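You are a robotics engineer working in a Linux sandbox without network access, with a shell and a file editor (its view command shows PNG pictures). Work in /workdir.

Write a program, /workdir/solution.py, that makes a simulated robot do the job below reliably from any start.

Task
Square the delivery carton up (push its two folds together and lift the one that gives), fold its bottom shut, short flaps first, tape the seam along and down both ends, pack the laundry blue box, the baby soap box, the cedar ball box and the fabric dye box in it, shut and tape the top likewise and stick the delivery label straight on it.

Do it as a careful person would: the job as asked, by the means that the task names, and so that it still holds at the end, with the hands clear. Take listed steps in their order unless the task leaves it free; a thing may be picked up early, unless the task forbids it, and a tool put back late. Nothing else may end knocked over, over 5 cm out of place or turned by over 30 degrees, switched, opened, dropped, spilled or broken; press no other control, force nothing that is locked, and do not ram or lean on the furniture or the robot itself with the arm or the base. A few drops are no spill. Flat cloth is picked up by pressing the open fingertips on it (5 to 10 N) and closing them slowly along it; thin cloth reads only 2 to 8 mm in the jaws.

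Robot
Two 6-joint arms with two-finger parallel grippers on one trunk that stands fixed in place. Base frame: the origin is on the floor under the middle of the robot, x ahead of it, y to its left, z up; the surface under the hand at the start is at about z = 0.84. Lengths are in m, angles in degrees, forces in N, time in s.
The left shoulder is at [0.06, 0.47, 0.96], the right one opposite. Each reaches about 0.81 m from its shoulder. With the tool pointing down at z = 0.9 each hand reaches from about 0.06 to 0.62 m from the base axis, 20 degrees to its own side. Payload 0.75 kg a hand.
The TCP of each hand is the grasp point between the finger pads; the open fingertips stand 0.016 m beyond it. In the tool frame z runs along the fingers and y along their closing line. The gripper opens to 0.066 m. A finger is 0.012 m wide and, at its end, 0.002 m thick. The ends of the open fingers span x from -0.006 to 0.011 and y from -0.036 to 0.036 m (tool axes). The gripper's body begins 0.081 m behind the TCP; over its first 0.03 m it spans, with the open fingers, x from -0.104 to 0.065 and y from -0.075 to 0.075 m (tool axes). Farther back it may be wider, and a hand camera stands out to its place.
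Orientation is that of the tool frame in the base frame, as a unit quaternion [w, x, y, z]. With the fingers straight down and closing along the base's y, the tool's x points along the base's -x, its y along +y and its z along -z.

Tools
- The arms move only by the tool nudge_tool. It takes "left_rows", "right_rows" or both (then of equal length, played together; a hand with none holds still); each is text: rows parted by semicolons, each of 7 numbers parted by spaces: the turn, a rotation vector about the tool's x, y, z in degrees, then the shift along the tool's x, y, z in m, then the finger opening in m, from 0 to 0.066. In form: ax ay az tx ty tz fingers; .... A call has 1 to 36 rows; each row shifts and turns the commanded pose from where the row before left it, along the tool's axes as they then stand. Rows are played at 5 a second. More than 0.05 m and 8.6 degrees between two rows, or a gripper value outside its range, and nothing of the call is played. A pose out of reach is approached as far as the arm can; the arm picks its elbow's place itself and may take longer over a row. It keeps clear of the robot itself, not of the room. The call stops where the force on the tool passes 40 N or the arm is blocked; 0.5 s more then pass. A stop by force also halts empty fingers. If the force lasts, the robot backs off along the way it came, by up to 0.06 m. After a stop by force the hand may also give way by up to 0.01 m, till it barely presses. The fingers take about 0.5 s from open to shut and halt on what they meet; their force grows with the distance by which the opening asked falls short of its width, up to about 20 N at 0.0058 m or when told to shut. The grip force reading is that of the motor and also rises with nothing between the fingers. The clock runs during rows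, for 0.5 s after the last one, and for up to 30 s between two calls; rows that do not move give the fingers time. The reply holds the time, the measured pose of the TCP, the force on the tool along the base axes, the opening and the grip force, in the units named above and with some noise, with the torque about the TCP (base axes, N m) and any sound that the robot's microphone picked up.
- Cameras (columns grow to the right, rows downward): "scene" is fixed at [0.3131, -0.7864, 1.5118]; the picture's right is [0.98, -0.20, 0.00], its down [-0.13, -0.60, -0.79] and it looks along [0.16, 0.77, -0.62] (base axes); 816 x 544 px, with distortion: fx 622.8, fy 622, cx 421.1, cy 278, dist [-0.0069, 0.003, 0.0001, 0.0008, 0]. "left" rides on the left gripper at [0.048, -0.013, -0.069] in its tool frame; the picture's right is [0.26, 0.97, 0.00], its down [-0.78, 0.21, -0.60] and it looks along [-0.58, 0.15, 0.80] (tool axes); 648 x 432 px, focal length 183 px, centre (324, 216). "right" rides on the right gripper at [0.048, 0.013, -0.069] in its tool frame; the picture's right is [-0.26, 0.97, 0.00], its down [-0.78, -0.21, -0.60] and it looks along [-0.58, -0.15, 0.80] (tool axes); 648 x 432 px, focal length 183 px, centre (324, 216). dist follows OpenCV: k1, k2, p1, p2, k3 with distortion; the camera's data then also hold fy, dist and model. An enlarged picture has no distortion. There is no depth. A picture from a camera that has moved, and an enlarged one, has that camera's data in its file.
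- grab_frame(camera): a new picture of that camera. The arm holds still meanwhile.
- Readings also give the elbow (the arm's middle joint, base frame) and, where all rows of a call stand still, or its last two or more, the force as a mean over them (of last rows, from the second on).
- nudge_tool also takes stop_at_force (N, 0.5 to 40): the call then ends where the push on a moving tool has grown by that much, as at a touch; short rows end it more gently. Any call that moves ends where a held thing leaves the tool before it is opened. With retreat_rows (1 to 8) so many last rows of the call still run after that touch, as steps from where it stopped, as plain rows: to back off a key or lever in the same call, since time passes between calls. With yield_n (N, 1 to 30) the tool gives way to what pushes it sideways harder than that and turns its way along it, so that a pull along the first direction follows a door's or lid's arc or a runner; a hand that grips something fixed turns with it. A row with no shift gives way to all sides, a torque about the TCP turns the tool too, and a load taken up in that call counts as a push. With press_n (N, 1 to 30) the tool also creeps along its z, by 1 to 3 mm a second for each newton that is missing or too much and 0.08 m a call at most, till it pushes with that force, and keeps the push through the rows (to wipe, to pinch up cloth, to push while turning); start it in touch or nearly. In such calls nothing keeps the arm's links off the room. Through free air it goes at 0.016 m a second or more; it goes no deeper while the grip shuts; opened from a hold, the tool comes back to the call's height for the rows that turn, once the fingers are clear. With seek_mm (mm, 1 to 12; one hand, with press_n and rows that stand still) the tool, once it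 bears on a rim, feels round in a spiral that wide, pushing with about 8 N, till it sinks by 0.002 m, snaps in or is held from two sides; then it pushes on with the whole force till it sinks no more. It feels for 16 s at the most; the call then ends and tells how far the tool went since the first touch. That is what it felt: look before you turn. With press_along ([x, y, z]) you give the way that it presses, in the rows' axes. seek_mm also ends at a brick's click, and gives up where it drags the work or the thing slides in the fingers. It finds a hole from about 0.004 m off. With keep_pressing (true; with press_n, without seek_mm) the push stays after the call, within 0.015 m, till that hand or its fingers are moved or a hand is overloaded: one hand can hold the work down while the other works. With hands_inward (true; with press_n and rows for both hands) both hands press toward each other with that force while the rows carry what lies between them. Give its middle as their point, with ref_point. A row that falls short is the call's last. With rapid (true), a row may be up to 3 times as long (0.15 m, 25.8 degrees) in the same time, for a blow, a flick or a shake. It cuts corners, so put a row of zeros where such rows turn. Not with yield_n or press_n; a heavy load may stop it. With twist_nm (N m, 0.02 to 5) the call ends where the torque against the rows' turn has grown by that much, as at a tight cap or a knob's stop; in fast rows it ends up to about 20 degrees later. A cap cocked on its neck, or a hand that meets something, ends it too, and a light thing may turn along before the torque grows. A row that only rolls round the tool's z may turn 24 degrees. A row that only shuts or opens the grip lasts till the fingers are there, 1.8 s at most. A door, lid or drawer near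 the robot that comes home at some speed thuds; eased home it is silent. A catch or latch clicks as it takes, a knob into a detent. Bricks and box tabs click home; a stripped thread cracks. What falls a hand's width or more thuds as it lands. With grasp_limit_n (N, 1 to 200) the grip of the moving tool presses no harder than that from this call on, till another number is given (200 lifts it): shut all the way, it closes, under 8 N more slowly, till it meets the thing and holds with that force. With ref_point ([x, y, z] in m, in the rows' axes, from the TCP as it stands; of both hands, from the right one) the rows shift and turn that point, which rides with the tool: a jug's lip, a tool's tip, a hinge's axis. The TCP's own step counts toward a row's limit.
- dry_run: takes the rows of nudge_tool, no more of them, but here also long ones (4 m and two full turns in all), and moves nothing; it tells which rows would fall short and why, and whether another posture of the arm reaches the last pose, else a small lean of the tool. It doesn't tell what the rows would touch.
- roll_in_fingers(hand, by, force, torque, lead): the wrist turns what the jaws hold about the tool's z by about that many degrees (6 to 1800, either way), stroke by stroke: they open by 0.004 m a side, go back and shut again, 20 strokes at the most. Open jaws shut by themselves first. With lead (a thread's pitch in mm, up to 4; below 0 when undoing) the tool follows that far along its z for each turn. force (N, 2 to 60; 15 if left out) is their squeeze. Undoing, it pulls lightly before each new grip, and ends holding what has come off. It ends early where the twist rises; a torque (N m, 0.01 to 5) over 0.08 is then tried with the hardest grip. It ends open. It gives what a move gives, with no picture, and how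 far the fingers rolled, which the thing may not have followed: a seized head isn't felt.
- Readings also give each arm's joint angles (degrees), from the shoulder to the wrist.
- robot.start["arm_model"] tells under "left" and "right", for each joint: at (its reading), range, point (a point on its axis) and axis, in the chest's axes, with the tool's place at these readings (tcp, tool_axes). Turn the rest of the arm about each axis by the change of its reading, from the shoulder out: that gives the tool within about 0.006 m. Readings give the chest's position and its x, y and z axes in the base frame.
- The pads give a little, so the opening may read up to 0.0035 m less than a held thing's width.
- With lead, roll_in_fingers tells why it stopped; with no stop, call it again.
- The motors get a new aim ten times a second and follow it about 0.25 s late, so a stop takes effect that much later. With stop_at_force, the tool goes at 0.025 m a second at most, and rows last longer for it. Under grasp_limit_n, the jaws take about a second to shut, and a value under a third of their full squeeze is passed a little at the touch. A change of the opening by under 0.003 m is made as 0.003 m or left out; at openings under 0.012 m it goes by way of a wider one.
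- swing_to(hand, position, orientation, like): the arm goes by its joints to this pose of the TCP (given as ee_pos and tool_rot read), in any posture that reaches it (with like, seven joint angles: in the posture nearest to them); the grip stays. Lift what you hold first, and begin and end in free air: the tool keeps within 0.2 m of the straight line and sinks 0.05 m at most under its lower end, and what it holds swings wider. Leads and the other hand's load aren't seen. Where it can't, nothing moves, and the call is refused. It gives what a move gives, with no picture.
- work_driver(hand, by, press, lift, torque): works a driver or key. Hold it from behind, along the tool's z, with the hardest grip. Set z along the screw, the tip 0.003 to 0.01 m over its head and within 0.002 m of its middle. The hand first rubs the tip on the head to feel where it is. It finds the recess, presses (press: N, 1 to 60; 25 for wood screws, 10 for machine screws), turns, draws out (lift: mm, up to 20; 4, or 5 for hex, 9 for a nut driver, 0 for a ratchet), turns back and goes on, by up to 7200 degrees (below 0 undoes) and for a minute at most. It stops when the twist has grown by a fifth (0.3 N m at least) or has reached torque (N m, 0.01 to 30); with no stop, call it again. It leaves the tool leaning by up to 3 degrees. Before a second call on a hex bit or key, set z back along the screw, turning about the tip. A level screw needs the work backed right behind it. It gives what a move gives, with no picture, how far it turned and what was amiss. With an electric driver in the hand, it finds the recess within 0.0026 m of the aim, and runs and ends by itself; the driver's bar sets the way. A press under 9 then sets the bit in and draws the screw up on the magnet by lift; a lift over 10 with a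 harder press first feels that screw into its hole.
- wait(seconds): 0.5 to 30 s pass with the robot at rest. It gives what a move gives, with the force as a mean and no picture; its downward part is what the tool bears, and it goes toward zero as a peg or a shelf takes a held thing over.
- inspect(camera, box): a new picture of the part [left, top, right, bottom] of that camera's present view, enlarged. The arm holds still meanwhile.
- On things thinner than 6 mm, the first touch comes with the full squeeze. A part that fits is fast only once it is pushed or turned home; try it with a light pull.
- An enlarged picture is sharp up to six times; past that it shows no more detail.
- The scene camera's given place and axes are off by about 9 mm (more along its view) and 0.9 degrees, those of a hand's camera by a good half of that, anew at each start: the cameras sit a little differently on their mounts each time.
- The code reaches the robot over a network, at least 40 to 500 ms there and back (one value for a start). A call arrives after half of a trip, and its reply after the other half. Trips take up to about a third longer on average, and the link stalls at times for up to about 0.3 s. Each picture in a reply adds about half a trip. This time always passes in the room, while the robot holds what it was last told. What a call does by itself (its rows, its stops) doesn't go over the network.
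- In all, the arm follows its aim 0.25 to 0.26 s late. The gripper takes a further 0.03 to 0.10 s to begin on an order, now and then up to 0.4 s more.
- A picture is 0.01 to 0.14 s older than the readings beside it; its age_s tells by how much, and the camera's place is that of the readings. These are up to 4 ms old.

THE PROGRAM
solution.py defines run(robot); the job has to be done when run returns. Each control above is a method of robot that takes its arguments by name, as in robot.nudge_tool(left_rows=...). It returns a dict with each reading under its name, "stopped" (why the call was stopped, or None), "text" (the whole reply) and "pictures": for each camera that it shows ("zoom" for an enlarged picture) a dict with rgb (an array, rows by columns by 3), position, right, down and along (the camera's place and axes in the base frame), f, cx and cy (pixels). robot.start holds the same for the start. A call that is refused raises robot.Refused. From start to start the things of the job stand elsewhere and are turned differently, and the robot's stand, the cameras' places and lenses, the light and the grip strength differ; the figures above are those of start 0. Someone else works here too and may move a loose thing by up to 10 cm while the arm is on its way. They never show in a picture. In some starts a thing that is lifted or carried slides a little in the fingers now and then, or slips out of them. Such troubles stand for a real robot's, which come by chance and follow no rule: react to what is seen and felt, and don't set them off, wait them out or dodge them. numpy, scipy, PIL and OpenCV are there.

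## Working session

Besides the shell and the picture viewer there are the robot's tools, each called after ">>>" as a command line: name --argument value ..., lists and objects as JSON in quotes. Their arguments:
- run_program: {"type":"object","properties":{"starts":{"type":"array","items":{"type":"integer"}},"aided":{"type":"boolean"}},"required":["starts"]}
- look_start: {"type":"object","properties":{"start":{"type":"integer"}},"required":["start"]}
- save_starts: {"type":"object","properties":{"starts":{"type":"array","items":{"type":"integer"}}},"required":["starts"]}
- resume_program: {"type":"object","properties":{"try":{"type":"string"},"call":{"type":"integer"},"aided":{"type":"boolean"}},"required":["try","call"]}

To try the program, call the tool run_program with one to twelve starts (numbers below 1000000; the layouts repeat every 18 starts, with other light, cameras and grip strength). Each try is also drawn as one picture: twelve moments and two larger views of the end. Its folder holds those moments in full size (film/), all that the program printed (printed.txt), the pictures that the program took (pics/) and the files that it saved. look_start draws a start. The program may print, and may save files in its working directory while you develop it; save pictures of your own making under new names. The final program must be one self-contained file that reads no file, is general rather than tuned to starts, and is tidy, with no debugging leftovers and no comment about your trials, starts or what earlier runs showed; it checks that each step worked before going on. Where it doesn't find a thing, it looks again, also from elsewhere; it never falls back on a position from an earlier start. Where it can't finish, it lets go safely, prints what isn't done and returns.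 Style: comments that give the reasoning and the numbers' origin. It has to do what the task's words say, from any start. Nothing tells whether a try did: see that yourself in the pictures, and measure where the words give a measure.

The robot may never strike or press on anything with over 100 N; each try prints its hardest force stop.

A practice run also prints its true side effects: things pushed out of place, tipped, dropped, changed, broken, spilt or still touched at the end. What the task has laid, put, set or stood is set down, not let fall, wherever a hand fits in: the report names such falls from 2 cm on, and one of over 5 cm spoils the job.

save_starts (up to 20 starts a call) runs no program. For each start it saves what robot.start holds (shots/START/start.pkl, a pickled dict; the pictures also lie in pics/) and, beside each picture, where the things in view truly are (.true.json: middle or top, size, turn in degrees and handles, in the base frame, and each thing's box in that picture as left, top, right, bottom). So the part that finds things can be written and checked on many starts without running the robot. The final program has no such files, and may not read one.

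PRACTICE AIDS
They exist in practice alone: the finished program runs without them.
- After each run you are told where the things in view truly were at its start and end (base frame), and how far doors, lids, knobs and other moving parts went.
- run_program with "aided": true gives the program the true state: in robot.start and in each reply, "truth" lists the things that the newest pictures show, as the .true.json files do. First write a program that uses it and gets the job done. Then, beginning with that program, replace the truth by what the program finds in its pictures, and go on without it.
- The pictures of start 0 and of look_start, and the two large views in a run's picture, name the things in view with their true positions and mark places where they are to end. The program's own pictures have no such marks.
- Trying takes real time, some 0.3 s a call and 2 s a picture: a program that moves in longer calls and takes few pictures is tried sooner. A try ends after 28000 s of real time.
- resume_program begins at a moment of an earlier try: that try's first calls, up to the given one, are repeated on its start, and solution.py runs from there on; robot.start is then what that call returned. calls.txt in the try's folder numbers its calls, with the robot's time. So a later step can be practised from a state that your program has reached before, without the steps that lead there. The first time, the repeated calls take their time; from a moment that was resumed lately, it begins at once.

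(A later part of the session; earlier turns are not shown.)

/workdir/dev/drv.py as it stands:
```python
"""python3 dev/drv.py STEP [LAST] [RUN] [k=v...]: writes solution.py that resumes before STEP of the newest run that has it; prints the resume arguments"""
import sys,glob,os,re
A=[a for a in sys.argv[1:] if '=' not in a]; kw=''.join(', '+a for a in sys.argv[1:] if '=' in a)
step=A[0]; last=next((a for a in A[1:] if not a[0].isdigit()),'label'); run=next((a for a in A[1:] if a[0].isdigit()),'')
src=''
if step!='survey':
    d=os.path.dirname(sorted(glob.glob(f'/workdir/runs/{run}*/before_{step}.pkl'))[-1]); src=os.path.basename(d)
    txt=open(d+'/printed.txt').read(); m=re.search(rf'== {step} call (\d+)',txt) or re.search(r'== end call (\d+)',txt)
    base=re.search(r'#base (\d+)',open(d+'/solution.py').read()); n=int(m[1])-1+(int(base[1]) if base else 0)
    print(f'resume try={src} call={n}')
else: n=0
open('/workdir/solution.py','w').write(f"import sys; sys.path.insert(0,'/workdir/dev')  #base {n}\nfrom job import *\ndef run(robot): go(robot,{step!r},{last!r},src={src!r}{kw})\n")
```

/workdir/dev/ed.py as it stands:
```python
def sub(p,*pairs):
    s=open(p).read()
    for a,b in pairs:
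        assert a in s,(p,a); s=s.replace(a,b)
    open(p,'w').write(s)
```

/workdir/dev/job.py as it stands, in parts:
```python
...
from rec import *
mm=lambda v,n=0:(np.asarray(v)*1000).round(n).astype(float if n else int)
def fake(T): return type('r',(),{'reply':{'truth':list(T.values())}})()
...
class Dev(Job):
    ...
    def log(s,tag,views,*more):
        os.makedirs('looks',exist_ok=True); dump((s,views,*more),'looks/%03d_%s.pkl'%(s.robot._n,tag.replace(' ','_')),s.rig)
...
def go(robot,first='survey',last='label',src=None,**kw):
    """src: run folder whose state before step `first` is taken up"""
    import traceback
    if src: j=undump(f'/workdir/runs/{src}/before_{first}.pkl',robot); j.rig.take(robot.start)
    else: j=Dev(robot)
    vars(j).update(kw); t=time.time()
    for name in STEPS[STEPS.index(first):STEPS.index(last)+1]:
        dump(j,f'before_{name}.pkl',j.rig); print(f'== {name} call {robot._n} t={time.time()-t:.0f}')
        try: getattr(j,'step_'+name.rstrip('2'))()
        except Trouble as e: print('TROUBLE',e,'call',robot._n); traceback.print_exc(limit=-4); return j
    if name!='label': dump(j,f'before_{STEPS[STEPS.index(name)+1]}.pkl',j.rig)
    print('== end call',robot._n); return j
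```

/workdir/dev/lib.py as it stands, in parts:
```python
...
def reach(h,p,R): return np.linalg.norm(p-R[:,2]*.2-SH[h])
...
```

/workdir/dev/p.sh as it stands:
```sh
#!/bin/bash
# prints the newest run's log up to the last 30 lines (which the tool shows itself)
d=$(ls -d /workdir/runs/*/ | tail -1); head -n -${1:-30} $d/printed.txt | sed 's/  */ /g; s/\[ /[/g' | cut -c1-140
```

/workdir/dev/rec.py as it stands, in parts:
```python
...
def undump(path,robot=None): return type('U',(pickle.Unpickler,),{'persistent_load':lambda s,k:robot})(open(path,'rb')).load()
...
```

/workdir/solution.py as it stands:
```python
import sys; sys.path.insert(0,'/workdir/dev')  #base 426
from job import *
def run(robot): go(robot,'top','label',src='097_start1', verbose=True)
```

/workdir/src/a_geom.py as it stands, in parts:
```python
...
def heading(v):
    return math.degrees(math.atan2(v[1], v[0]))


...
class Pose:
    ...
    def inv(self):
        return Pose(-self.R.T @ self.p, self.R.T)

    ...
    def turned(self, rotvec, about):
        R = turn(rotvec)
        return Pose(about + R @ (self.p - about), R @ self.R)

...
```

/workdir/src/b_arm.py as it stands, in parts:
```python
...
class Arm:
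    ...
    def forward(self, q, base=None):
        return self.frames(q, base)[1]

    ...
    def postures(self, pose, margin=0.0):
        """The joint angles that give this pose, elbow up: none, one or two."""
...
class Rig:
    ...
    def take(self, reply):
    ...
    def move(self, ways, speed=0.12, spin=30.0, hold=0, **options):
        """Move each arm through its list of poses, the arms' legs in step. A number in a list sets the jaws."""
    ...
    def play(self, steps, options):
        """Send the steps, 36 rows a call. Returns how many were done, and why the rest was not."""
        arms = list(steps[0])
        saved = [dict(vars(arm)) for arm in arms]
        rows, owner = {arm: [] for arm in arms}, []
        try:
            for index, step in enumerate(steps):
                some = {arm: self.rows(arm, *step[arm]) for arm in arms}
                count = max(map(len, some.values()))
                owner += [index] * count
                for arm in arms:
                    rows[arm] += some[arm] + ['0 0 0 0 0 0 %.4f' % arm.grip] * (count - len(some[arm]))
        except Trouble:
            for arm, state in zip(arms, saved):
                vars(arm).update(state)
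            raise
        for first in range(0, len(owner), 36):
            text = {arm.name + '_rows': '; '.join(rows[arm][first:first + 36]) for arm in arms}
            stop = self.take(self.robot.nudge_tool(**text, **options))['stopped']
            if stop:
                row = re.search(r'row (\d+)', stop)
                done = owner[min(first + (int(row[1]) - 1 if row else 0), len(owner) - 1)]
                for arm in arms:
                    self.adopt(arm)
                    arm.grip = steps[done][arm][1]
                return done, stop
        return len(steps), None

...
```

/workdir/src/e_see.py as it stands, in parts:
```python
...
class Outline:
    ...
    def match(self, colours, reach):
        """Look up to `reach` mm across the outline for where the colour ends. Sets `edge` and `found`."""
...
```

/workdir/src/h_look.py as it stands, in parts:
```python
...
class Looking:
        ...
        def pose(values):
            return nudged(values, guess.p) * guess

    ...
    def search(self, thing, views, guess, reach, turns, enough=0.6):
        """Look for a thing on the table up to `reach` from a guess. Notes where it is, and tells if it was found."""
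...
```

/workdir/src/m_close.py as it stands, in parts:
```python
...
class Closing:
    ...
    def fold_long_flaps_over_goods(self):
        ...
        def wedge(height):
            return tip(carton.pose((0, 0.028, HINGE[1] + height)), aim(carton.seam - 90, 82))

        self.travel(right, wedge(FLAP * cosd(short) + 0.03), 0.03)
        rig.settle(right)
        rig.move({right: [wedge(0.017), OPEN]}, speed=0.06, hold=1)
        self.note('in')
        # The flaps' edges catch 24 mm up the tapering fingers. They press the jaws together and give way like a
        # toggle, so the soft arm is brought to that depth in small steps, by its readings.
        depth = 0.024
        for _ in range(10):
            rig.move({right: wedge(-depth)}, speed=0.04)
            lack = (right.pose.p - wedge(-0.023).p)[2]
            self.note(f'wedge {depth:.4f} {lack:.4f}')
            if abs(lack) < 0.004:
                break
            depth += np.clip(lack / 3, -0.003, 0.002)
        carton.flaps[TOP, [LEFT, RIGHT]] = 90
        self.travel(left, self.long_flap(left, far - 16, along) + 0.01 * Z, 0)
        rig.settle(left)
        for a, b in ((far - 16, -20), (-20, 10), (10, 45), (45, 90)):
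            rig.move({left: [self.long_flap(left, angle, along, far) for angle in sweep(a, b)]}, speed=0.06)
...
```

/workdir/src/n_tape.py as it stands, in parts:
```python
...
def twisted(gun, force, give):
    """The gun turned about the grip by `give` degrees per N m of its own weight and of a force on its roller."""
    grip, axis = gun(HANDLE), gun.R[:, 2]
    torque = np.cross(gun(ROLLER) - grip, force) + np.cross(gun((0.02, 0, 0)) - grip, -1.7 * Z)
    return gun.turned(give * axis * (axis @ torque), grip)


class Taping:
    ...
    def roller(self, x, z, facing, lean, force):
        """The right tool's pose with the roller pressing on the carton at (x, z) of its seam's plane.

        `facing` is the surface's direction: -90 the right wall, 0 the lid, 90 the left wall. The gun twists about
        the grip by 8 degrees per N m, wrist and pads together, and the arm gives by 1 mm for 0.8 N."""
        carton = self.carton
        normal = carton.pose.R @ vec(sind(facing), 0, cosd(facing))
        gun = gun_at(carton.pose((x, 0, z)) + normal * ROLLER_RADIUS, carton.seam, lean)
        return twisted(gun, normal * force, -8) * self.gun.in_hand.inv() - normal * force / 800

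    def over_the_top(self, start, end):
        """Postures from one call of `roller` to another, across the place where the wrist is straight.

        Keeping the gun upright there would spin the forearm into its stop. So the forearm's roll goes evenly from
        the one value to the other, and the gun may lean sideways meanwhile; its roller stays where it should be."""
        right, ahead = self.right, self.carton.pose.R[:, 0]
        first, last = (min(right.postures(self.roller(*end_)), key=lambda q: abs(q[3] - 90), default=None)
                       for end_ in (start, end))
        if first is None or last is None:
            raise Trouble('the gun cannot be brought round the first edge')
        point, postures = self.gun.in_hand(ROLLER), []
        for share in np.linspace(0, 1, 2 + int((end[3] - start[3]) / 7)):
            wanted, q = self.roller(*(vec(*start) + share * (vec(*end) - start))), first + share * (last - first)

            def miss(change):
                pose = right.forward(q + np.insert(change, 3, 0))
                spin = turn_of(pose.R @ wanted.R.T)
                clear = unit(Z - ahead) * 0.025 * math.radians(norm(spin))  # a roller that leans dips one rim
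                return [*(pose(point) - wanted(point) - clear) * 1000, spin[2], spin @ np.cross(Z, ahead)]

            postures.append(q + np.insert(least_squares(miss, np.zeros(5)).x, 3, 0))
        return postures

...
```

View /workdir/runs/100_start1/film.png

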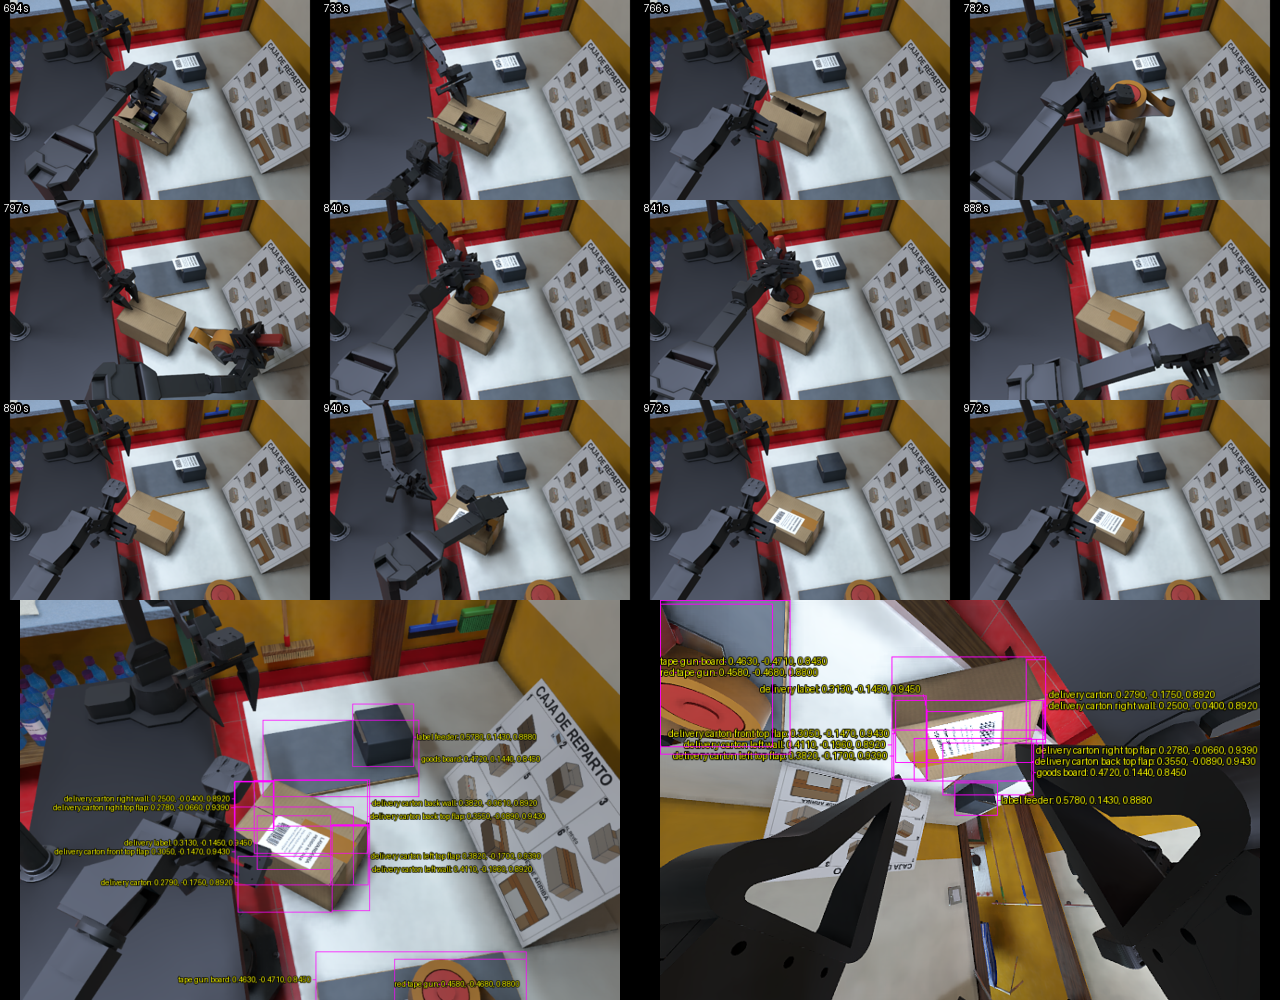

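```bash
cd /workdir; ls runs/100_start1 | head -20; sed -n 495,512p runs/100_start1/calls.txt | cut -c1-260; cat dev/h.py | head -80; cat dev/rec.py
```

```text
before_gun2.pkl
before_home.pkl
before_label.pkl
before_tape2.pkl
before_top.pkl
calls.txt
film
film.png
looks
pics
printed.txt
solution.py
495 817.0 s nudge_tool
496 821.1 s nudge_tool
497 821.9 s nudge_tool
498 822.7 s nudge_tool
499 824.3 s nudge_tool
500 825.3 s nudge_tool
501 826.4 s nudge_tool
502 827.4 s nudge_tool
503 828.4 s nudge_tool
504 829.5 s nudge_tool
505 830.5 s nudge_tool
506 831.3 s nudge_tool
507 832.1 s nudge_tool
508 833.0 s nudge_tool
509 834.3 s nudge_tool
510 835.1 s nudge_tool
511 835.9 s nudge_tool
512 836.7 s nudge_tool
import sys,pickle,os,json,glob,time
sys.path.insert(0,'/workdir/src')
for _m in sorted(glob.glob('/workdir/src/[a-z]_*.py')): exec('from %s import *'%os.path.basename(_m)[:-3])
np.set_printoptions(precision=3,suppress=True,linewidth=170)
def _gauged(t,G):
    t=dict(t)
    for k in('centre','top','pivot','handles'):
        if k in t: t[k]=G(t[k])
    if 'axis' in t: t['axis']=G.R@t['axis']
    if 'yaw' in t: t['yaw']=t['yaw']+heading(G.R[:,0])
    return t
def truth(rig): return {t['name'].replace('delivery ',''):_gauged(t,getattr(rig,'gauge',Pose())) for t in rig.reply.get('truth') or []}
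def show(rig,tag,*arms):
    for a in arms or rig.arms:
        print(f'{tag} n={rig.robot._n} {a.name[0]} p={a.pose.p} err={((a.pose.p-a.goal.p)*1000).round(1)} F={a.force.round(0)} op={a.opening}'.replace('  ',' '))
def tcarton(rig,tag=''):
    T=truth(rig); o=[]
    for k,t in T.items():
        if k.startswith('carton') and 'now' in t: o.append(''.join(w[0] for w in k.split()[1:])+'=%.0f'%t['now'])
    c=T.get('carton'); i=T.get('carton inside')
    print(tag,'carton',c and (c['centre'],c['yaw'],c['tilt']),'in',i and (i['top'],i['yaw']),' '.join(sorted(o)))
def tthing(rig,name,tag=''):
    t=truth(rig).get(name); print(tag,name,t and [t.get(k) for k in('centre','yaw','tilt','handles','size')])
def pic(rig,cam='scene'): return rig.take(rig.robot.grab_frame(camera=cam))['pictures'][cam]
def zoomat(rig,P,half=80,cam='scene',ref=None):
    ref=ref or rig.scene_pic; d=np.asarray(P)-ref['position']; z=d@ref['along']
    u,v=ref['cx']+ref['f']*(d@ref['right'])/z,ref['cy']+ref['f']*(d@ref['down'])/z; H,W=ref['rgb'].shape[:2]
    u=np.clip(u,half*1.5,W-half*1.5); v=np.clip(v,half,H-half)
    return rig.take(rig.robot.inspect(camera=cam,box=[int(u-half*1.5),int(v-half),int(u+half*1.5),int(v+half)]))['pictures']['zoom']
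class _P(pickle.Pickler):
    def persistent_id(s,o): return 'robot' if type(o).__name__=='Robot' else None
def save(obj,name,rig=None):
    rig=rig or getattr(obj,'rig',obj)
    _P(open(f'/workdir/dev/state/{name}.pkl','wb')).dump(obj); print('saved',name,os.path.basename(os.getcwd()),'call',rig.robot._n)
def load(robot,name):
    u=type('U',(pickle.Unpickler,),{'persistent_load':lambda s,k:robot})(open(f'/workdir/dev/state/{name}.pkl','rb')); obj=u.load()
    if robot is not None: getattr(obj,'rig',obj).take(robot.start)
    return obj
def loadpic(path):
    d=json.load(open(path.replace('.png','.json'))); d={k:(np.array(v) if isinstance(v,list) else v) for k,v in d.items()}
    d['rgb']=cv2.imread(path)[:,:,::-1].copy(); return d
def rig0(robot):
    rig=Rig(robot); rig.scene_pic=robot.start['pictures']['scene']
    rig.left.error=vec(1.61,-.87,.7,-5.06,.1,.64); rig.right.error=vec(.57,-.93,1.17,-.99,-1.71,-1.75); rig.take(robot.start)
    for a in rig.arms: rig.adopt(a)
    return rig
def tgun(rig,tag=''):
    t=truth(rig).get('red tape gun')
    if not t: print(tag,'gun unseen'); return
    a=rig.right; P=a.pose.inv(); print(tag,'gun',t['centre'],t['yaw'],t['tilt'],'in tool: c',(P(t['centre'])*1000).round(),'h',(P(t['handles'][0])*1000).round(),'op',a.opening)
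def gun_in_tool(rig):
    t=truth(rig)['red tape gun']; P=rig.right.pose.inv(); c=P(t['centre']); h=P(t['handles'][0])
    u=unit(c-h-.0165*Y); w=unit(np.cross(u,Y)); return Pose(c,np.column_stack([u,np.cross(w,u),w]))
def gun_at(p,saz,lam):
    s=rot_z(saz)@X; u=-cosd(lam)*Z-sind(lam)*s; v=-cosd(lam)*s+sind(lam)*Z; R=np.column_stack([u,v,np.cross(u,v)])
    return Pose(np.asarray(p)-R@ROLLER,R)
def tpose(rig):
    """carton frame from truth: x toward left wall, y toward back wall, z toward top; origin = middle of the walls when square"""
    T=truth(rig); F=vec(*T['carton']['centre']); I=vec(*T['carton inside']['top'])
    h=-unit(next(vec(*t['axis']) for k,t in T.items() if k.endswith('wall') and 'axis' in t))
    w=unit((I-F)-h*(h@(I-F))); return Pose(F+w*.0768,np.column_stack([np.cross(w,h),w,h]))
def tshow(rig,tag=''):
    T=truth(rig); o=[]
    for k,t in T.items():
        if k.startswith('carton') and 'now' in t: o.append(''.join(w[0] for w in k.split()[1:])+'=%.0f'%t['now'])
    try: C=tpose(rig); s=f'C={C.p} seam={heading(C.R[:,0]):.0f} h={C.R[:,2].round(2)}'
    except Exception as e: s='?'
    print(tag,f'n={rig.robot._n}',s,' '.join(sorted(o)))
def tmodel(rig,old=None):
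    T=truth(rig); F=vec(*T['carton']['centre']); C=tpose(rig)
    g=lambda k,d: T.get('carton '+k,{}).get('now',d)
    s=g('left wall',g('right wall',180-g('back wall',180-(old.shear if old else 90))))
    fl=[[g(f'{w} {e} flap',old.flaps[j][i] if old else 0) for i,w in enumerate(('front','right','back','left'))] for j,e in enumerate(('bottom','top'))]
    return Carton(Pose(F+C.R@vec(-.075*cosd(s),.00175+.075*sind(s),0),C.R),s,fl)
ROOM0=np.array([span((.29,1.1),(-.9,.9),(.7,.84)),span((-.3,.2),(-.7,.7),(.7,.833)),span((.316,.656),(.029,.249),(.84,.851)),span((.33,.467),(.043,.23),(.84,.889)),
   span((.51,.652),(.082,.202),(.84,.926)),block((.75,-.2,.96),(.02,.5,.34),rot_y(35)),span((.31,.65),(-.575,-.415),(.84,.851))])
GUN0=np.array([span((.31,.62),(-.54,-.40),(.85,.91))])
def room(c=None,gun=True): return np.concatenate([ROOM0]+([GUN0] if gun else [])+([c.blocks()] if c else []))
WN=('front','right','back','left')
def tmodel(rig,old=None):
"""dev: keeps the raw pictures with the views so that they can be pickled small"""
from h import *
import e_see,io
_init=View.__init__
def _i(s,picture,rig,camera): _init(s,picture,rig,camera); s.png=cv2.imencode('.png',picture['rgb'])[1]; s.truth=dict(truth(rig)); s.camera=camera
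View.__init__=_i
def _get(s):
    d=dict(vars(s)); d['gain']=np.float32(s.rig.tints[s.camera]); del d['raw'],d['rgb']; return d
def _set(s,d):
    vars(s).update(d); s.raw=cv2.GaussianBlur(cv2.imdecode(s.png,1).astype(np.float32),(0,0),.7); s.rgb=(s.raw*(s.gain if s.gain.max()>.1 else 1)).astype(np.float32)
View.__getstate__=_get; View.__setstate__=_set
def dump(obj,path,rig):
    r=rig.reply; rig.reply={'truth':r.get('truth')}; _P(open(path,'wb')).dump(obj); rig.reply=r
def undump(path,robot=None): return type('U',(pickle.Unpickler,),{'persistent_load':lambda s,k:robot})(open(path,'rb')).load()
import h; _P=h._P
```

```bash
cd /workdir; cat >> dev/rec.py <<'E'
_take=Rig.take
def _t(s,reply):
    if reply.get('text') and hasattr(s.robot,'_n'):
        x=reply['text']; open('texts.txt','a').write(f'#{s.robot._n} '+' | '.join(l for l in x.split('\n') if not re.match(r'(left|right)_(tool_rot|torque|elbow|grip)|chest',l))[:1500]+'\n')
    return _take(s,reply)
Rig.take=_t
E
python3 dev/drv.py tape2 tape2 100
```

```text
resume try=100_start1 call=472
```

>>> resume_program --try "100_start1" --call 472 --aided true

```text
start 1: the program ran to its end; ended at 845 s after 47 calls; force stops 0; side effects: pc gun is still touched; picture: runs/101_start1/film.png
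truly, at the start (base frame, m): laundry blue box middle [0.427, 0.199, 0.869], turned -90.0 degrees; delivery carton inside top [0.4, -0.115, 0.918], turned -90.0 degrees; baby soap box middle [0.427, 0.089, 0.868], turned -90.0 degrees; cedar ball box middle [0.342, 0.2, 0.87], turned -90.0 degrees; fabric dye box middle [0.342, 0.09, 0.867], turned -90.0 degrees; delivery label middle [0.552, 0.143, 0.926], turned -90.0 degrees; delivery carton left bottom flap middle [0.36, -0.08, 0.848], turned to 0.0 degrees (shut 90.0, open 0.0); delivery carton front bottom flap middle [0.356, -0.115, 0.842], turned to 0.0 degrees (shut 90.0, open 0.0); delivery carton left wall middle [0.445, -0.08, 0.848], turned to 2.0 degrees (shut 90.0, open 0.0); delivery carton back bottom flap middle [0.356, -0.265, 0.851], turned to 0.0 degrees (shut 90.0, open 0.0); goods board middle [0.472, 0.144, 0.845], turned -90.0 degrees; delivery carton right bottom flap middle [0.36, -0.3, 0.844], turned to -0.0 degrees (shut 90.0, open 0.0); delivery carton back wall middle [0.445, -0.265, 0.851], turned to 178.0 degrees (shut 90.0, open 0.0); delivery carton left top flap middle [0.53, -0.08, 0.848], turned to 0.0 degrees (shut 90.0, open 0.0); delivery carton front top flap middle [0.534, -0.115, 0.842], turned to 0.0 degrees (shut 90.0, open 0.0); label feeder middle [0.578, 0.143, 0.888], turned -90.0 degrees
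truly, at the end (base frame, m): delivery carton middle [0.279, -0.177, 0.892], turned 136.0 degrees; laundry blue box middle [0.324, -0.064, 0.865], turned -49.0 degrees; delivery label middle [0.552, 0.143, 0.926], turned -90.0 degrees; red tape gun middle [0.382, -0.147, 1.103], turned -90.0 degrees; delivery carton right top flap middle [0.279, -0.068, 0.939], turned to 90.0 degrees (shut 90.0, open 0.0); delivery carton right wall middle [0.251, -0.042, 0.892], turned to 88.0 degrees (shut 90.0, open 0.0); delivery carton back top flap middle [0.356, -0.091, 0.943], turned to 90.3 degrees (shut 90.0, open 0.0); delivery carton back wall middle [0.383, -0.063, 0.892], turned to 92.0 degrees (shut 90.0, open 0.0); delivery carton front top flap middle [0.306, -0.149, 0.943], turned to 90.2 degrees (shut 90.0, open 0.0); delivery carton left top flap middle [0.383, -0.172, 0.939], turned to 90.0 degrees (shut 90.0, open 0.0); goods board middle [0.472, 0.144, 0.845], turned -90.0 degrees; delivery carton left wall middle [0.411, -0.198, 0.892], turned to 88.0 degrees (shut 90.0, open 0.0); label feeder middle [0.578, 0.143, 0.888], turned -90.0 degrees
truly, parts that move: delivery carton left bottom flap turns from 90 (shut) to 0 (open) degrees: 0 at the start, 0 to 89.7 on the way, 89.7 at the end; delivery carton front bottom flap turns from 90 (shut) to 0 (open) degrees: 0 at the start, 0 to 90.1 on the way, 90.1 at the end; delivery carton left wall turns from 90 (shut) to 0 (open) degrees: 2 at the start, 2 to 88 on the way, 88 at the end; delivery carton back bottom flap turns from 90 (shut) to 0 (open) degrees: 0 at the start, 0 to 90.1 on the way, 90 at the end; delivery carton right bottom flap turns from 90 (shut) to 0 (open) degrees: -0 at the start, -0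 to 89.8 on the way, 89.7 at the end; delivery carton back wall turns from 90 (shut) to 0 (open) degrees: 178 at the start, 92 to 178 on the way, 92 at the end; delivery carton left top flap turns from 90 (shut) to 0 (open) degrees: 0 at the start, 0 to 105.7 on the way, 90 at the end; delivery carton front top flap turns from 90 (shut) to 0 (open) degrees: 0 at the start, -35.4 to 90.3 on the way, 90.2 at the end
held 0.58 roller err [ 0 -7 -8] piv -1.0 true 0.1 [-69  19 -52]
   -124 -51 dC [0 1 1] ro [-139    0  -58] miss [0 0 5] st [0 0 3] piv-0
   -124 -51 dC [0 1 1] ro [-138   -2  -54] miss [ 0 -1  2] st [ 0 -1  5] piv0
   -114 -51 dC [0 1 1] ro [-127    2  -43] miss [-1  0 -6] st [-1 -1  1] piv-1 rip
   -114 -51 dC [0 1 1] ro [-127    0  -47] miss [ 0  1 -3] st [-1  0 -2] piv-1
   -114 -51 dC [0 1 1] ro [-128    2  -49] miss [ 0  0 -2] st [-1  0 -3] piv-1
   -114 -30 dC [0 1 1] ro [-127    4  -32] miss [ 0 -1  4] st [ 0 -1  0] piv-2 rip
   -114 -9 dC [0 1 1] ro [-127    2  -11] miss [0 0 3] st [ 0 -1  2] piv-1 rip
   -108 5 dC [0 1 1] ro [-114   -2   13] miss [ 5 -4  4] st [ 3 -3  3] piv1
   -108 5 dC [0 1 1] ro [-113   -3   16] miss [ 4 -2  1] st [ 6 -4  3] piv0
   -108 5 dC [0 1 1] ro [-110   -4   17] miss [0 0 1] st [ 6 -4  4] piv0
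   -106 0 dC [0 1 1] ro [-105    0   14] miss [-1  1 -2] st [ 6 -3  3] piv-1 rip
   -70 0 dC [0 1 1] ro [-63  -6  14] miss [-7  1  0] st [ 0 -3  2] piv1 rip
   -30 0 dC [0 1 1] ro [-35  -5  20] miss [1 1 4] st [ 1 -2  5] piv-0
   15 0 dC [6 1 1] ro [-43  -6  22] miss [50  2  4] st [28  0  8] piv0
   60 0 dC [6 1 1] ro [-52  -6  23] miss [104   2   3] st [28  0 10] piv-0
   100 0 dC [6 1 1] ro [-42  -8  23] miss [136   2   3] st [28  0 12] piv1
   114 5 dC [6 1 1] ro [-54  -9  25] miss [164   4  -7] st [28  0 -5] piv0
   118 3 dC [6 1 1] ro [-46  -8  25] miss [166   4 -14] st [ 28   0 -15] piv0
   120 -8 dC [6 1 1] ro [-52 -12  27] miss [176   6 -34] st [ 28   0 -20] piv1
   120 -8 dC [6 1 1] ro [-51 -12  28] miss [175   7 -35] st [ 28   0 -20] piv0
   120 -8 dC [6 1 1] ro [-51 -12  28] miss [174   6 -35] st [ 28   0 -20] piv0
   120 -8 dC [6 1 1] ro [-51 -12  28] miss [174   6 -35] st [ 28   0 -20] piv0
   114 -12 dC [6 1 1] ro [-53  -9  16] miss [  0   3 -26] st [ 27   1 -20] piv-0
   114 -12 dC [6 1 1] ro [-52 -10  14] miss [  0   3 -24] st [ 26   2 -20] piv0 rip
   114 -12 dC [6 1 1] ro [-55  -9  14] miss [  0   3 -24] st [ 25   3 -20] piv0
   114 -12 dC [6 1 1] ro [-53  -7  14] miss [  0   2 -24] st [ 24   4 -20] piv-0
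   114 -30 dC [6 1 1] ro [-42   2  14] miss [  0  -3 -39] st [ 24   1 -20] piv-1
   114 -51 dC [6 1 1] ro [-26   4  14] miss [  0  -4 -60] st [ 24  -2 -20] piv-1 rip
   122 -51 dC [6 1 1] ro [ 2  3 14] miss [123  -4 -62] st [ 28   0 -20] piv-1 rip
[46] see gun held 0.49 roller err [-4  0  0] piv -1.9 true -1.6 [-69  18 -55]
   0 -52 dC [6 1 1] ro [-45  24  15] miss [0 0 0] st [ 28   0 -20] piv-1
== end call 48
```

```bash
cd /workdir; grep -E "^#(24|25|26|27|28|29|30) " runs/101_start1/texts.txt | cut -c1-1100
```

```text
#24 t: 816.3 | left_ee_pos: [0.2886, -0.0555, 0.9543] | left_contact_force: [-1.8, 4.0, 22.4] | left_opening: 0.0375 | left_joint angles: [73.7, 25.4, 0.0, 83.1, -31.7, 43.2, 49.8] | right_ee_pos: [0.4419, -0.0791, 1.1523] | right_contact_force: [-5.2, -4.1, -9.8] | right_opening: 0.0111 | right_joint angles: [45.4, -0.2, 0.0, 101.5, 14.5, 2.8, 150.5] | right joints allow a turn about the tool's z of: [30.0, -360.0] | heard: rip
#25 t: 817.5 | left_ee_pos: [0.2886, -0.0554, 0.9543] | left_contact_force: [-1.4, 3.6, 22.8] | left_opening: 0.0375 | left_joint angles: [73.7, 25.4, 0.0, 83.1, -31.7, 43.2, 49.8] | right_ee_pos: [0.4425, -0.0784, 1.1576] | right_contact_force: [-2.7, -2.3, -7.2] | right_opening: 0.0111 | right_joint angles: [45.6, -0.2, 0.0, 100.3, 2.6, 4.2, 170.2] | right joints allow a turn about the tool's z of: [10.0, -360.0]
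#26 t: 821.6 | left_ee_pos: [0.31, -0.002, 0.9787] | left_contact_force: [-0.6, 1.0, 4.2] | left_opening: 0.0 | left_joint angles: [48.9, 16.2, 0.0, 111.7, 105.2, 39.4, -123.4] | right_ee_pos: [0.4426, -0.0782, 1.1589] | right_contact_force: [0.8, -2.0, -6.1] | right_opening: 0.0111 | right_joint angles: [45.7, -0.2, 0.0, 100.2, 0.1, 4.2, 171.1] | left joints allow a turn about the tool's z of: [50.0, -300.0]
#27 t: 822.4 | left_ee_pos: [0.31, -0.0023, 0.975] | left_contact_force: [-3.1, 3.2, 2.7] | left_opening: 0.0 | left_joint angles: [48.8, 16.7, 0.0, 111.7, 105.3, 39.7, -123.1] | right_ee_pos: [0.4425, -0.0782, 1.1591] | right_contact_force: [0.4, -1.2, -5.0] | right_opening: 0.0111 | right_joint angles: [45.7, -0.2, 0.0, 100.2, 0.1, 4.2, 171.1] | left joints allow a turn about the tool's z of: [50.0, -290.0]
#28 t: 824.0 | left_ee_pos: [0.3117, -0.0027, 0.9607] | left_contact_force: [0.4, -1.6, 21.2] | left_opening: 0.0 | left_joint angles: [48.7, 18.8, 0.0, 112.6, 110.1, 41.0, -129.2] | right_ee_pos: [0.4421, -0.0781, 1.1597] | right_contact_force: [1.6, -0.8, -5.2] | right_opening: 0.0111 | right_joint angles: [45.7, -0.2, 0.0, 100.2, 0.1, 4.2, 171.1] | left joints allow a turn about the tool's z of: [40.0, -300.0]
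#29 t: 825.0 | left_ee_pos: [0.3117, -0.0026, 0.9607] | left_contact_force: [-1.7, -1.4, 20.1] | left_opening: 0.0 | left_joint angles: [48.7, 18.8, 0.0, 112.6, 110.1, 41.1, -128.9] | right_ee_pos: [0.4362, -0.0723, 1.1599] | right_contact_force: [-2.5, -4.5, -7.0] | right_opening: 0.0111 | right_joint angles: [46.6, -0.2, 0.0, 100.2, -1.3, 4.1, 171.3] | right hand out of reach, approached as far as the arm can: row 2 (row 2: joint 6 at its end (1 is at the shoulder); short by 0.017 m and 2.0 degrees) | right joints allow a turn about the tool's z of: [10.0, -360.0]
#30 t: 826.1 | left_ee_pos: [0.3117, -0.0026, 0.9607] | left_contact_force: [-1.2, -1.1, 20.0] | left_opening: 0.0 | left_joint angles: [48.6, 18.8, 0.0, 112.6, 110.1, 41.1, -128.9] | right_ee_pos: [0.4313, -0.0675, 1.1603] | right_contact_force: [-0.1, -7.1, -5.9] | right_opening: 0.0111 | right_joint angles: [47.5, -0.2, 0.0, 100.1, -5.1, 4.2, 171.3] | right hand out of reach, approached as far as the arm can: row 2 (row 2: joint 6 at its end (1 is at the shoulder); short by 0.012 m and 1.0 degrees) | right joints allow a turn about the tool's z of: [10.0, -360.0]
```

```bash
cd /workdir
python3 - <<'E'
import sys; sys.path.insert(0,'dev')
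from ed import sub
sub('src/n_tape.py',("""        return twisted(gun, normal * force, -8) * self.gun.in_hand.inv() - normal * force / 800
""","""        pose = twisted(gun, normal * force, -8) * self.gun.in_hand.inv() - normal * force / 800
        # Over the lid the wrist is bent backward. Where it would be nearly straight, its last joint would run into
        # its stop, so there the gun is skewed by a few degrees.
        skewed = [pose.turned(-skew * Z, gun(ROLLER)) for skew in (range(15) if facing == 0 else ())]
        return next((at for at in skewed if any(q[4] < 0 and q[3] > 20 and q[5] < 155 for q in self.right.postures(at))), pose)
"""),
("""        first, last = (min(right.postures(self.roller(*end_)), key=lambda q: abs(q[3] - 90), default=None)
                       for end_ in (start, end))
        if first is None or last is None:""","""        first, last = (next((q for q in right.postures(self.roller(*station)) if q[4] * side > 0), None)
                       for station, side in ((start, 1), (end, -1)))
        if first is None or last is None:"""))
sub('src/b_arm.py',("""            stop = self.take(self.robot.nudge_tool(**text, **options))['stopped']
            if stop:
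""","""            reply = self.take(self.robot.nudge_tool(**text, **options))
            short = re.search(r'hand out of reach.*', reply['text'])
            stop = reply['stopped'] or short and short[0]
            if stop:
"""))
sub('src/m_close.py',("""        depth = 0.024
        for _ in range(10):
            rig.move({right: wedge(-depth)}, speed=0.04)
            lack = (right.pose.p - wedge(-0.023).p)[2]
""","""        rig.move({right: wedge(0)}, speed=0.04)
        depth = 0.021
        for _ in range(10):
            rig.move({right: (wedge(-depth), 0.056)}, speed=0.04)
            lack = (right.pose.p - wedge(-0.022).p)[2]
"""))
sub('dev/job.py',("mm=lambda v,n=0","""import builtins
_print=builtins.print
def _p(*a,**k):
    with open('log.txt','a') as f: _print(re.sub(r' +',' ',' '.join(map(str,a))).replace('[ ','['),file=f)
mm=lambda v,n=0"""),
("    import traceback\n","    import traceback; builtins.print=_p\n"),
("traceback.print_exc(limit=-4); return j","print(traceback.format_exc(limit=-4)); _print('TROUBLE',name,e); return j"))
sub('dev/drv.py',("txt=open(d+'/printed.txt').read()","txt=open(d+('/log.txt' if os.path.exists(d+'/log.txt') else '/printed.txt')).read()"))
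open('dev/p.sh','w').write('''#!/bin/bash
# prints a run's log (default: the newest), filtered by an optional pattern
d=$(ls -d /workdir/runs/$1*/ | tail -1); grep -E "${2:-.}" $d/log.txt | cut -c1-150
''')
E
python3 dev/drv.py top tape2 097 verbose=True
```

```text
resume try=097_start1 call=426
```

>>> resume_program --try "097_start1" --call 426 --aided true

```text
start 1: the program ran to its end; ended at 809 s after 64 calls; force stops 0; side effects: pc carton back top is still touched; pc carton front top is still touched; pc gun is still touched; picture: runs/102_start1/film.png
truly, at the start (base frame, m): laundry blue box middle [0.427, 0.199, 0.869], turned -90.0 degrees; delivery carton inside top [0.4, -0.115, 0.918], turned -90.0 degrees; baby soap box middle [0.427, 0.089, 0.868], turned -90.0 degrees; cedar ball box middle [0.342, 0.2, 0.87], turned -90.0 degrees; fabric dye box middle [0.342, 0.09, 0.867], turned -90.0 degrees; delivery label middle [0.552, 0.143, 0.926], turned -90.0 degrees; delivery carton left bottom flap middle [0.36, -0.08, 0.848], turned to 0.0 degrees (shut 90.0, open 0.0); delivery carton front bottom flap middle [0.356, -0.115, 0.842], turned to 0.0 degrees (shut 90.0, open 0.0); delivery carton left wall middle [0.445, -0.08, 0.848], turned to 2.0 degrees (shut 90.0, open 0.0); delivery carton back bottom flap middle [0.356, -0.265, 0.851], turned to 0.0 degrees (shut 90.0, open 0.0); goods board middle [0.472, 0.144, 0.845], turned -90.0 degrees; delivery carton right bottom flap middle [0.36, -0.3, 0.844], turned to -0.0 degrees (shut 90.0, open 0.0); delivery carton back wall middle [0.445, -0.265, 0.851], turned to 178.0 degrees (shut 90.0, open 0.0); delivery carton left top flap middle [0.53, -0.08, 0.848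], turned to 0.0 degrees (shut 90.0, open 0.0); delivery carton front top flap middle [0.534, -0.115, 0.842], turned to 0.0 degrees (shut 90.0, open 0.0); label feeder middle [0.578, 0.143, 0.888], turned -90.0 degrees
truly, at the end (base frame, m): delivery carton middle [0.285, -0.178, 0.892], turned 136.0 degrees; delivery label middle [0.552, 0.143, 0.926], turned -90.0 degrees; delivery carton right top flap middle [0.285, -0.069, 0.939], turned to 90.0 degrees (shut 90.0, open 0.0); delivery carton right wall middle [0.257, -0.043, 0.892], turned to 88.0 degrees (shut 90.0, open 0.0); delivery carton back top flap middle [0.362, -0.092, 0.943], turned to 90.3 degrees (shut 90.0, open 0.0); delivery carton front top flap middle [0.312, -0.151, 0.943], turned to 90.3 degrees (shut 90.0, open 0.0); red tape gun middle [0.434, -0.169, 1.105], turned -76.0 degrees; delivery carton back wall middle [0.389, -0.065, 0.892], turned to 92.0 degrees (shut 90.0, open 0.0); delivery carton left top flap middle [0.389, -0.174, 0.939], turned to 90.0 degrees (shut 90.0, open 0.0); delivery carton left wall middle [0.417, -0.199, 0.892], turned to 88.0 degrees (shut 90.0, open 0.0); goods board middle [0.472, 0.144, 0.845], turned -90.0 degrees; label feeder middle [0.578, 0.143, 0.888], turned -90.0 degrees; leaflet middle [0.783, -0.201, 0.973], turned -92.0 degrees
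truly, parts that move: delivery carton left bottom flap turns from 90 (shut) to 0 (open) degrees: 0 at the start, 0 to 89.7 on the way, 89.7 at the end; delivery carton front bottom flap turns from 90 (shut) to 0 (open) degrees: 0 at the start, 0 to 90.1 on the way, 90.1 at the end; delivery carton left wall turns from 90 (shut) to 0 (open) degrees: 2 at the start, 2 to 88 on the way, 88 at the end; delivery carton back bottom flap turns from 90 (shut) to 0 (open) degrees: 0 at the start, 0 to 90.1 on the way, 90.1 at the end; delivery carton right bottom flap turns from 90 (shut) to 0 (open) degrees: -0 at the start, -0 to 89.8 on the way, 89.7 at the end; delivery carton back wall turns from 90 (shut) to 0 (open) degrees: 178 at the start, 92 to 178 on the way, 92 at the end; delivery carton left top flap turns from 90 (shut) to 0 (open) degrees: 0 at the start, 0 to 93.9 on the way, 90 at the end; delivery carton front top flap turns from 90 (shut) to 0 (open) degrees: 0 at the start, -34.1 to 90.3 on the way, 90.3 at the end
TROUBLE tape2 a move was stopped: hand out of reach, approached as far as the arm can: row 11 (row 11: the arm can't take that pose from this posture; short by 0.019 m and 6.0 degrees)
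```

```bash
cd /workdir; dev/p.sh
```

```text
== top call 1 t=0
 in n=4 dC [-1 -1 1] ds -0 sh 88 [-40 67 -34 69] l[0 1 8] op66 r[1 -1 -2] op65
 wedge 0.0210 0.0043 n=6 dC [-1 -1 1] ds -0 sh 88 [-40 88 -34 90] l[0 1 8] op66 r[1 0 3] op48
 wedge 0.0224 0.0007 n=7 dC [-1 -1 1] ds -0 sh 88 [-40 90 -34 93] l[0 1 8] op66 r[1 0 1] op48
 far -20 n=12 dC [-2 -1 1] ds 0 sh 88 [-19 93 -34 95] l[4 2 2] op0 r[0 0 -2] op48
 far 10 n=13 dC [-2 -1 1] ds 1 sh 88 [11 93 -34 96] l[6 3 3] op0 r[0 0 -3] op49
 far 45 n=14 dC [-2 -1 1] ds 1 sh 88 [41 94 -34 96] l[8 3 9] op0 r[-1 -1 -3] op49
 far 90 n=15 dC [-2 -1 1] ds 1 sh 88 [90 94 -34 96] l[2 -3 13] op0 r[-1 -1 -3] op49
 out n=17 dC [-2 -1 1] ds 1 sh 88 [90 90 -34 90] l[3 -6 38] op0 r[-1 -1 1] op30
 near -20 n=22 dC [-2 -1 1] ds 1 sh 88 [90 90 -18 90] l[3 -6 38] op0 r[0 -1 -3] op66
 near 10 n=23 dC [-2 -1 1] ds 1 sh 88 [90 90 14 90] l[3 -5 38] op0 r[0 0 -2] op66
 near 45 n=24 dC [-2 -1 1] ds 1 sh 88 [90 90 48 90] l[3 -6 38] op0 r[0 0 4] op66
 near 92 n=25 dC [-2 -1 1] ds 1 sh 88 [90 90 90 90] l[3 -5 38] op0 r[2 3 11] op66
[34] see carton 0.88 [345 -125 891] s 135 sh 88 [54 90 52 90] err [0.3 -0.3 -1.1] -0.1 0.2 [1 2 0 1]
== gun2 call 34 t=52
[36] see gun 0.61 err [1.4 1.2 -0. ] yaw 0.8
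 gun up n=41 dC [0 0 1] ds 0 sh 88 [53 89 53 89] l[-2 0 6] op66 r[-2 0 -2] op11
[46] see gun held 0.66 roller err [-1 -1 1] piv -0.1 true 0.1 [-71 17 -53]
== tape2 call 46 t=66
refused right [45. -3. 61. 0. 122. 45.] [-8. 11. 101. 106. 56. 112.] it found no way there; nothing moved
[55] see gun held 0.61 roller err [-1 -6 -8] piv -0.6 true 0.8 [-69 19 -50]
 -124 -51 dC [0 0 1] ro [-138 0 -58] miss [0 -1 5] st [0 -1 4] piv0
 -124 -51 dC [0 0 1] ro [-139 -2 -55] miss [1 1 3] st [0 0 6] piv0
 -124 -51 dC [0 0 1] ro [-139 -2 -50] miss [1 1 -2] st [1 0 5] piv0
 -114 -51 dC [0 0 1] ro [-127 5 -43] miss [-1 -1 -6] st [0 0 1] piv-1 rip
 -114 -51 dC [0 0 1] ro [-126 2 -44] miss [-1 0 -3] st [0 0 -2] piv-1
 -114 -51 dC [0 0 1] ro [-127 4 -47] miss [0 0 -1] st [0 0 -3] piv-1
 -114 -30 dC [0 0 1] ro [-127 5 -30] miss [0 -2 4] st [0 -1 0] piv-1 rip
 -114 -9 dC [0 0 1] ro [-126 4 -8] miss [0 0 1] st [0 -1 1] piv-1 rip
TROUBLE a move was stopped: hand out of reach, approached as far as the arm can: row 11 (row 11: the arm can't take that pose from this posture; short
Traceback (most recent call last):
 File "/workdir/src/z_job.py", line 56, in step_tape
 self.tape_seam()
 ~~~~~~~~~~~~~~^^
 File "/workdir/src/n_tape.py", line 177, in tape_seam
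 self.tape_first_wall()
 ~~~~~~~~~~~~~~~~~~~~^^
 File "/workdir/src/n_tape.py", line 190, in tape_first_wall
 rig.follow({right: self.over_the_top(start, end)})
 ~~~~~~~~~~^^^^^^^^^^^^^^^^^^^^^^^^^^^^^^^^^^^^^^^^
 File "/workdir/src/b_arm.py", line 290, in follow
 raise Stopped(f'a move was stopped: {stop}')
a_geom.Stopped: a move was stopped: hand out of reach, approached as far as the arm can: row 11 (row 11: the arm can't take that pose from this postur
```

```bash
cd /workdir; tail -3 runs/102_start1/texts.txt | sed 's/left_[^|]*|//g' | cut -c1-700; cat > /tmp/t.py <<'E'
import sys; sys.path.insert(0,'/workdir/dev')
from job import *
j=undump('/workdir/runs/102_start1/before_tape2.pkl'); r=j.right
start, end = (-END - 0.002, LID, -70, -35, 0), (-END + 0.006, LID + 0.005, 0, 30, 0)
print(r.error)
for q in j.over_the_top(start,end): print((q-r.error).round(), (r.forward(q).R[:,2]).round(2), round(heading(r.forward(q).R[:,2])))
for s in [(x, LID, 0, lean, 5) for x, lean in ((-END + 0.008, 30), (-0.07, 21), (-0.03, 12),(0.015, 18), (0.06, 24), (END - 0.013, 30))]:
    p=j.roller(*s); print(s[0],[(q-r.error).round() for q in r.postures(p)],round(heading(p.R[:,2])),p.R[2,2].round(2))
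E
python3 /tmp/t.py
```

```text
#63 t: 803.9 |     right_ee_pos: [0.605, -0.3152, 1.0284] | right_contact_force: [1.9, -5.3, -12.4] | right_opening: 0.0116 | right_joint angles: [2.4, 22.0, 0.0, 106.8, 125.5, 54.3, 96.3] | right joints allow a turn about the tool's z of: [70.0, -270.0] | heard: rip
#64 t: 805.9 |     right_ee_pos: [0.5758, -0.2814, 1.1009] | right_contact_force: [1.3, -1.0, -11.4] | right_opening: 0.0113 | right_joint angles: [7.1, 10.9, 0.0, 107.9, 122.0, 46.7, 82.4] | right joints allow a turn about the tool's z of: [90.0, -250.0]
#65 t: 809.0 |     right_ee_pos: [0.451, -0.0927, 1.1475] | right_contact_force: [12.9, 9.1, -2.5] | right_opening: 0.0113 | right_joint angles: [43.4, -0.6, 0.0, 103.0, 43.7, 2.3, 111.6] | right hand out of reach, approached as far as the arm can: row 11 (row 11: the arm can't take that pose from this posture; short by 0.019 m and 6.0 degrees) | right joints allow a turn about the tool's z of: [110.0, -310.0]
[-0.57  -0.079  0.302 -0.949 -0.809  1.47 ]
[  7.  10. 108. 122.  47.  84.] [ 0.71  0.7  -0.  ] 45
[ 11.   8. 104. 112.  38.  88.] [ 0.71  0.7  -0.1 ] 45
[ 15.   7. 100. 102.  32.  92.] [ 0.7   0.69 -0.16] 44
[18.  6. 98. 93. 27. 97.] [ 0.7   0.69 -0.21] 44
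[ 22.   5.  96.  83.  23. 101.] [ 0.69  0.68 -0.24] 44
[ 26.   4.  95.  73.  20. 105.] [ 0.69  0.68 -0.26] 44
[ 30.   3.  95.  63.  17. 109.] [ 0.69  0.67 -0.27] 44
[ 34.   3.  96.  54.  14. 113.] [ 0.68  0.67 -0.28] 45
[ 38.   2.  97.  44.  10. 117.] [ 0.69  0.67 -0.27] 45
[ 43.   0. 101.  34.   5. 121.] [ 0.69  0.68 -0.25] 45
[ 50.  -7. 117.  25. -21. 126.] [0.76 0.65 0.  ] 41
-0.10550000000000001 [array([  50.,   -6.,  119., -156.,   25.,  -50.]), array([ 50.,  -6., 119.,  24., -23., 130.])] 41 0.0
-0.07 [array([  50.,   -8.,  118., -157.,   23.,  -42.]), array([ 50.,  -8., 118.,  23., -21., 138.])] 42 0.0
-0.03 [array([  51.,   -8.,  118., -156.,   22.,  -35.]), array([ 51.,  -8., 118.,  24., -20., 145.])] 43 0.0
0.015 [array([  63.,   -6.,  116., -136.,   27.,  -58.]), array([ 63.,  -6., 116.,  44., -26., 122.])] 45 0.0
0.06 [array([  74.,   -1.,  111., -121.,   35.,  -76.]), array([ 74.,  -1., 111.,  59., -34., 104.])] 45 0.0
0.1005 [array([  82.,    5.,  104., -113.,   42.,  -88.]), array([ 82.,   5., 104.,  67., -41.,  92.])] 45 0.0
```

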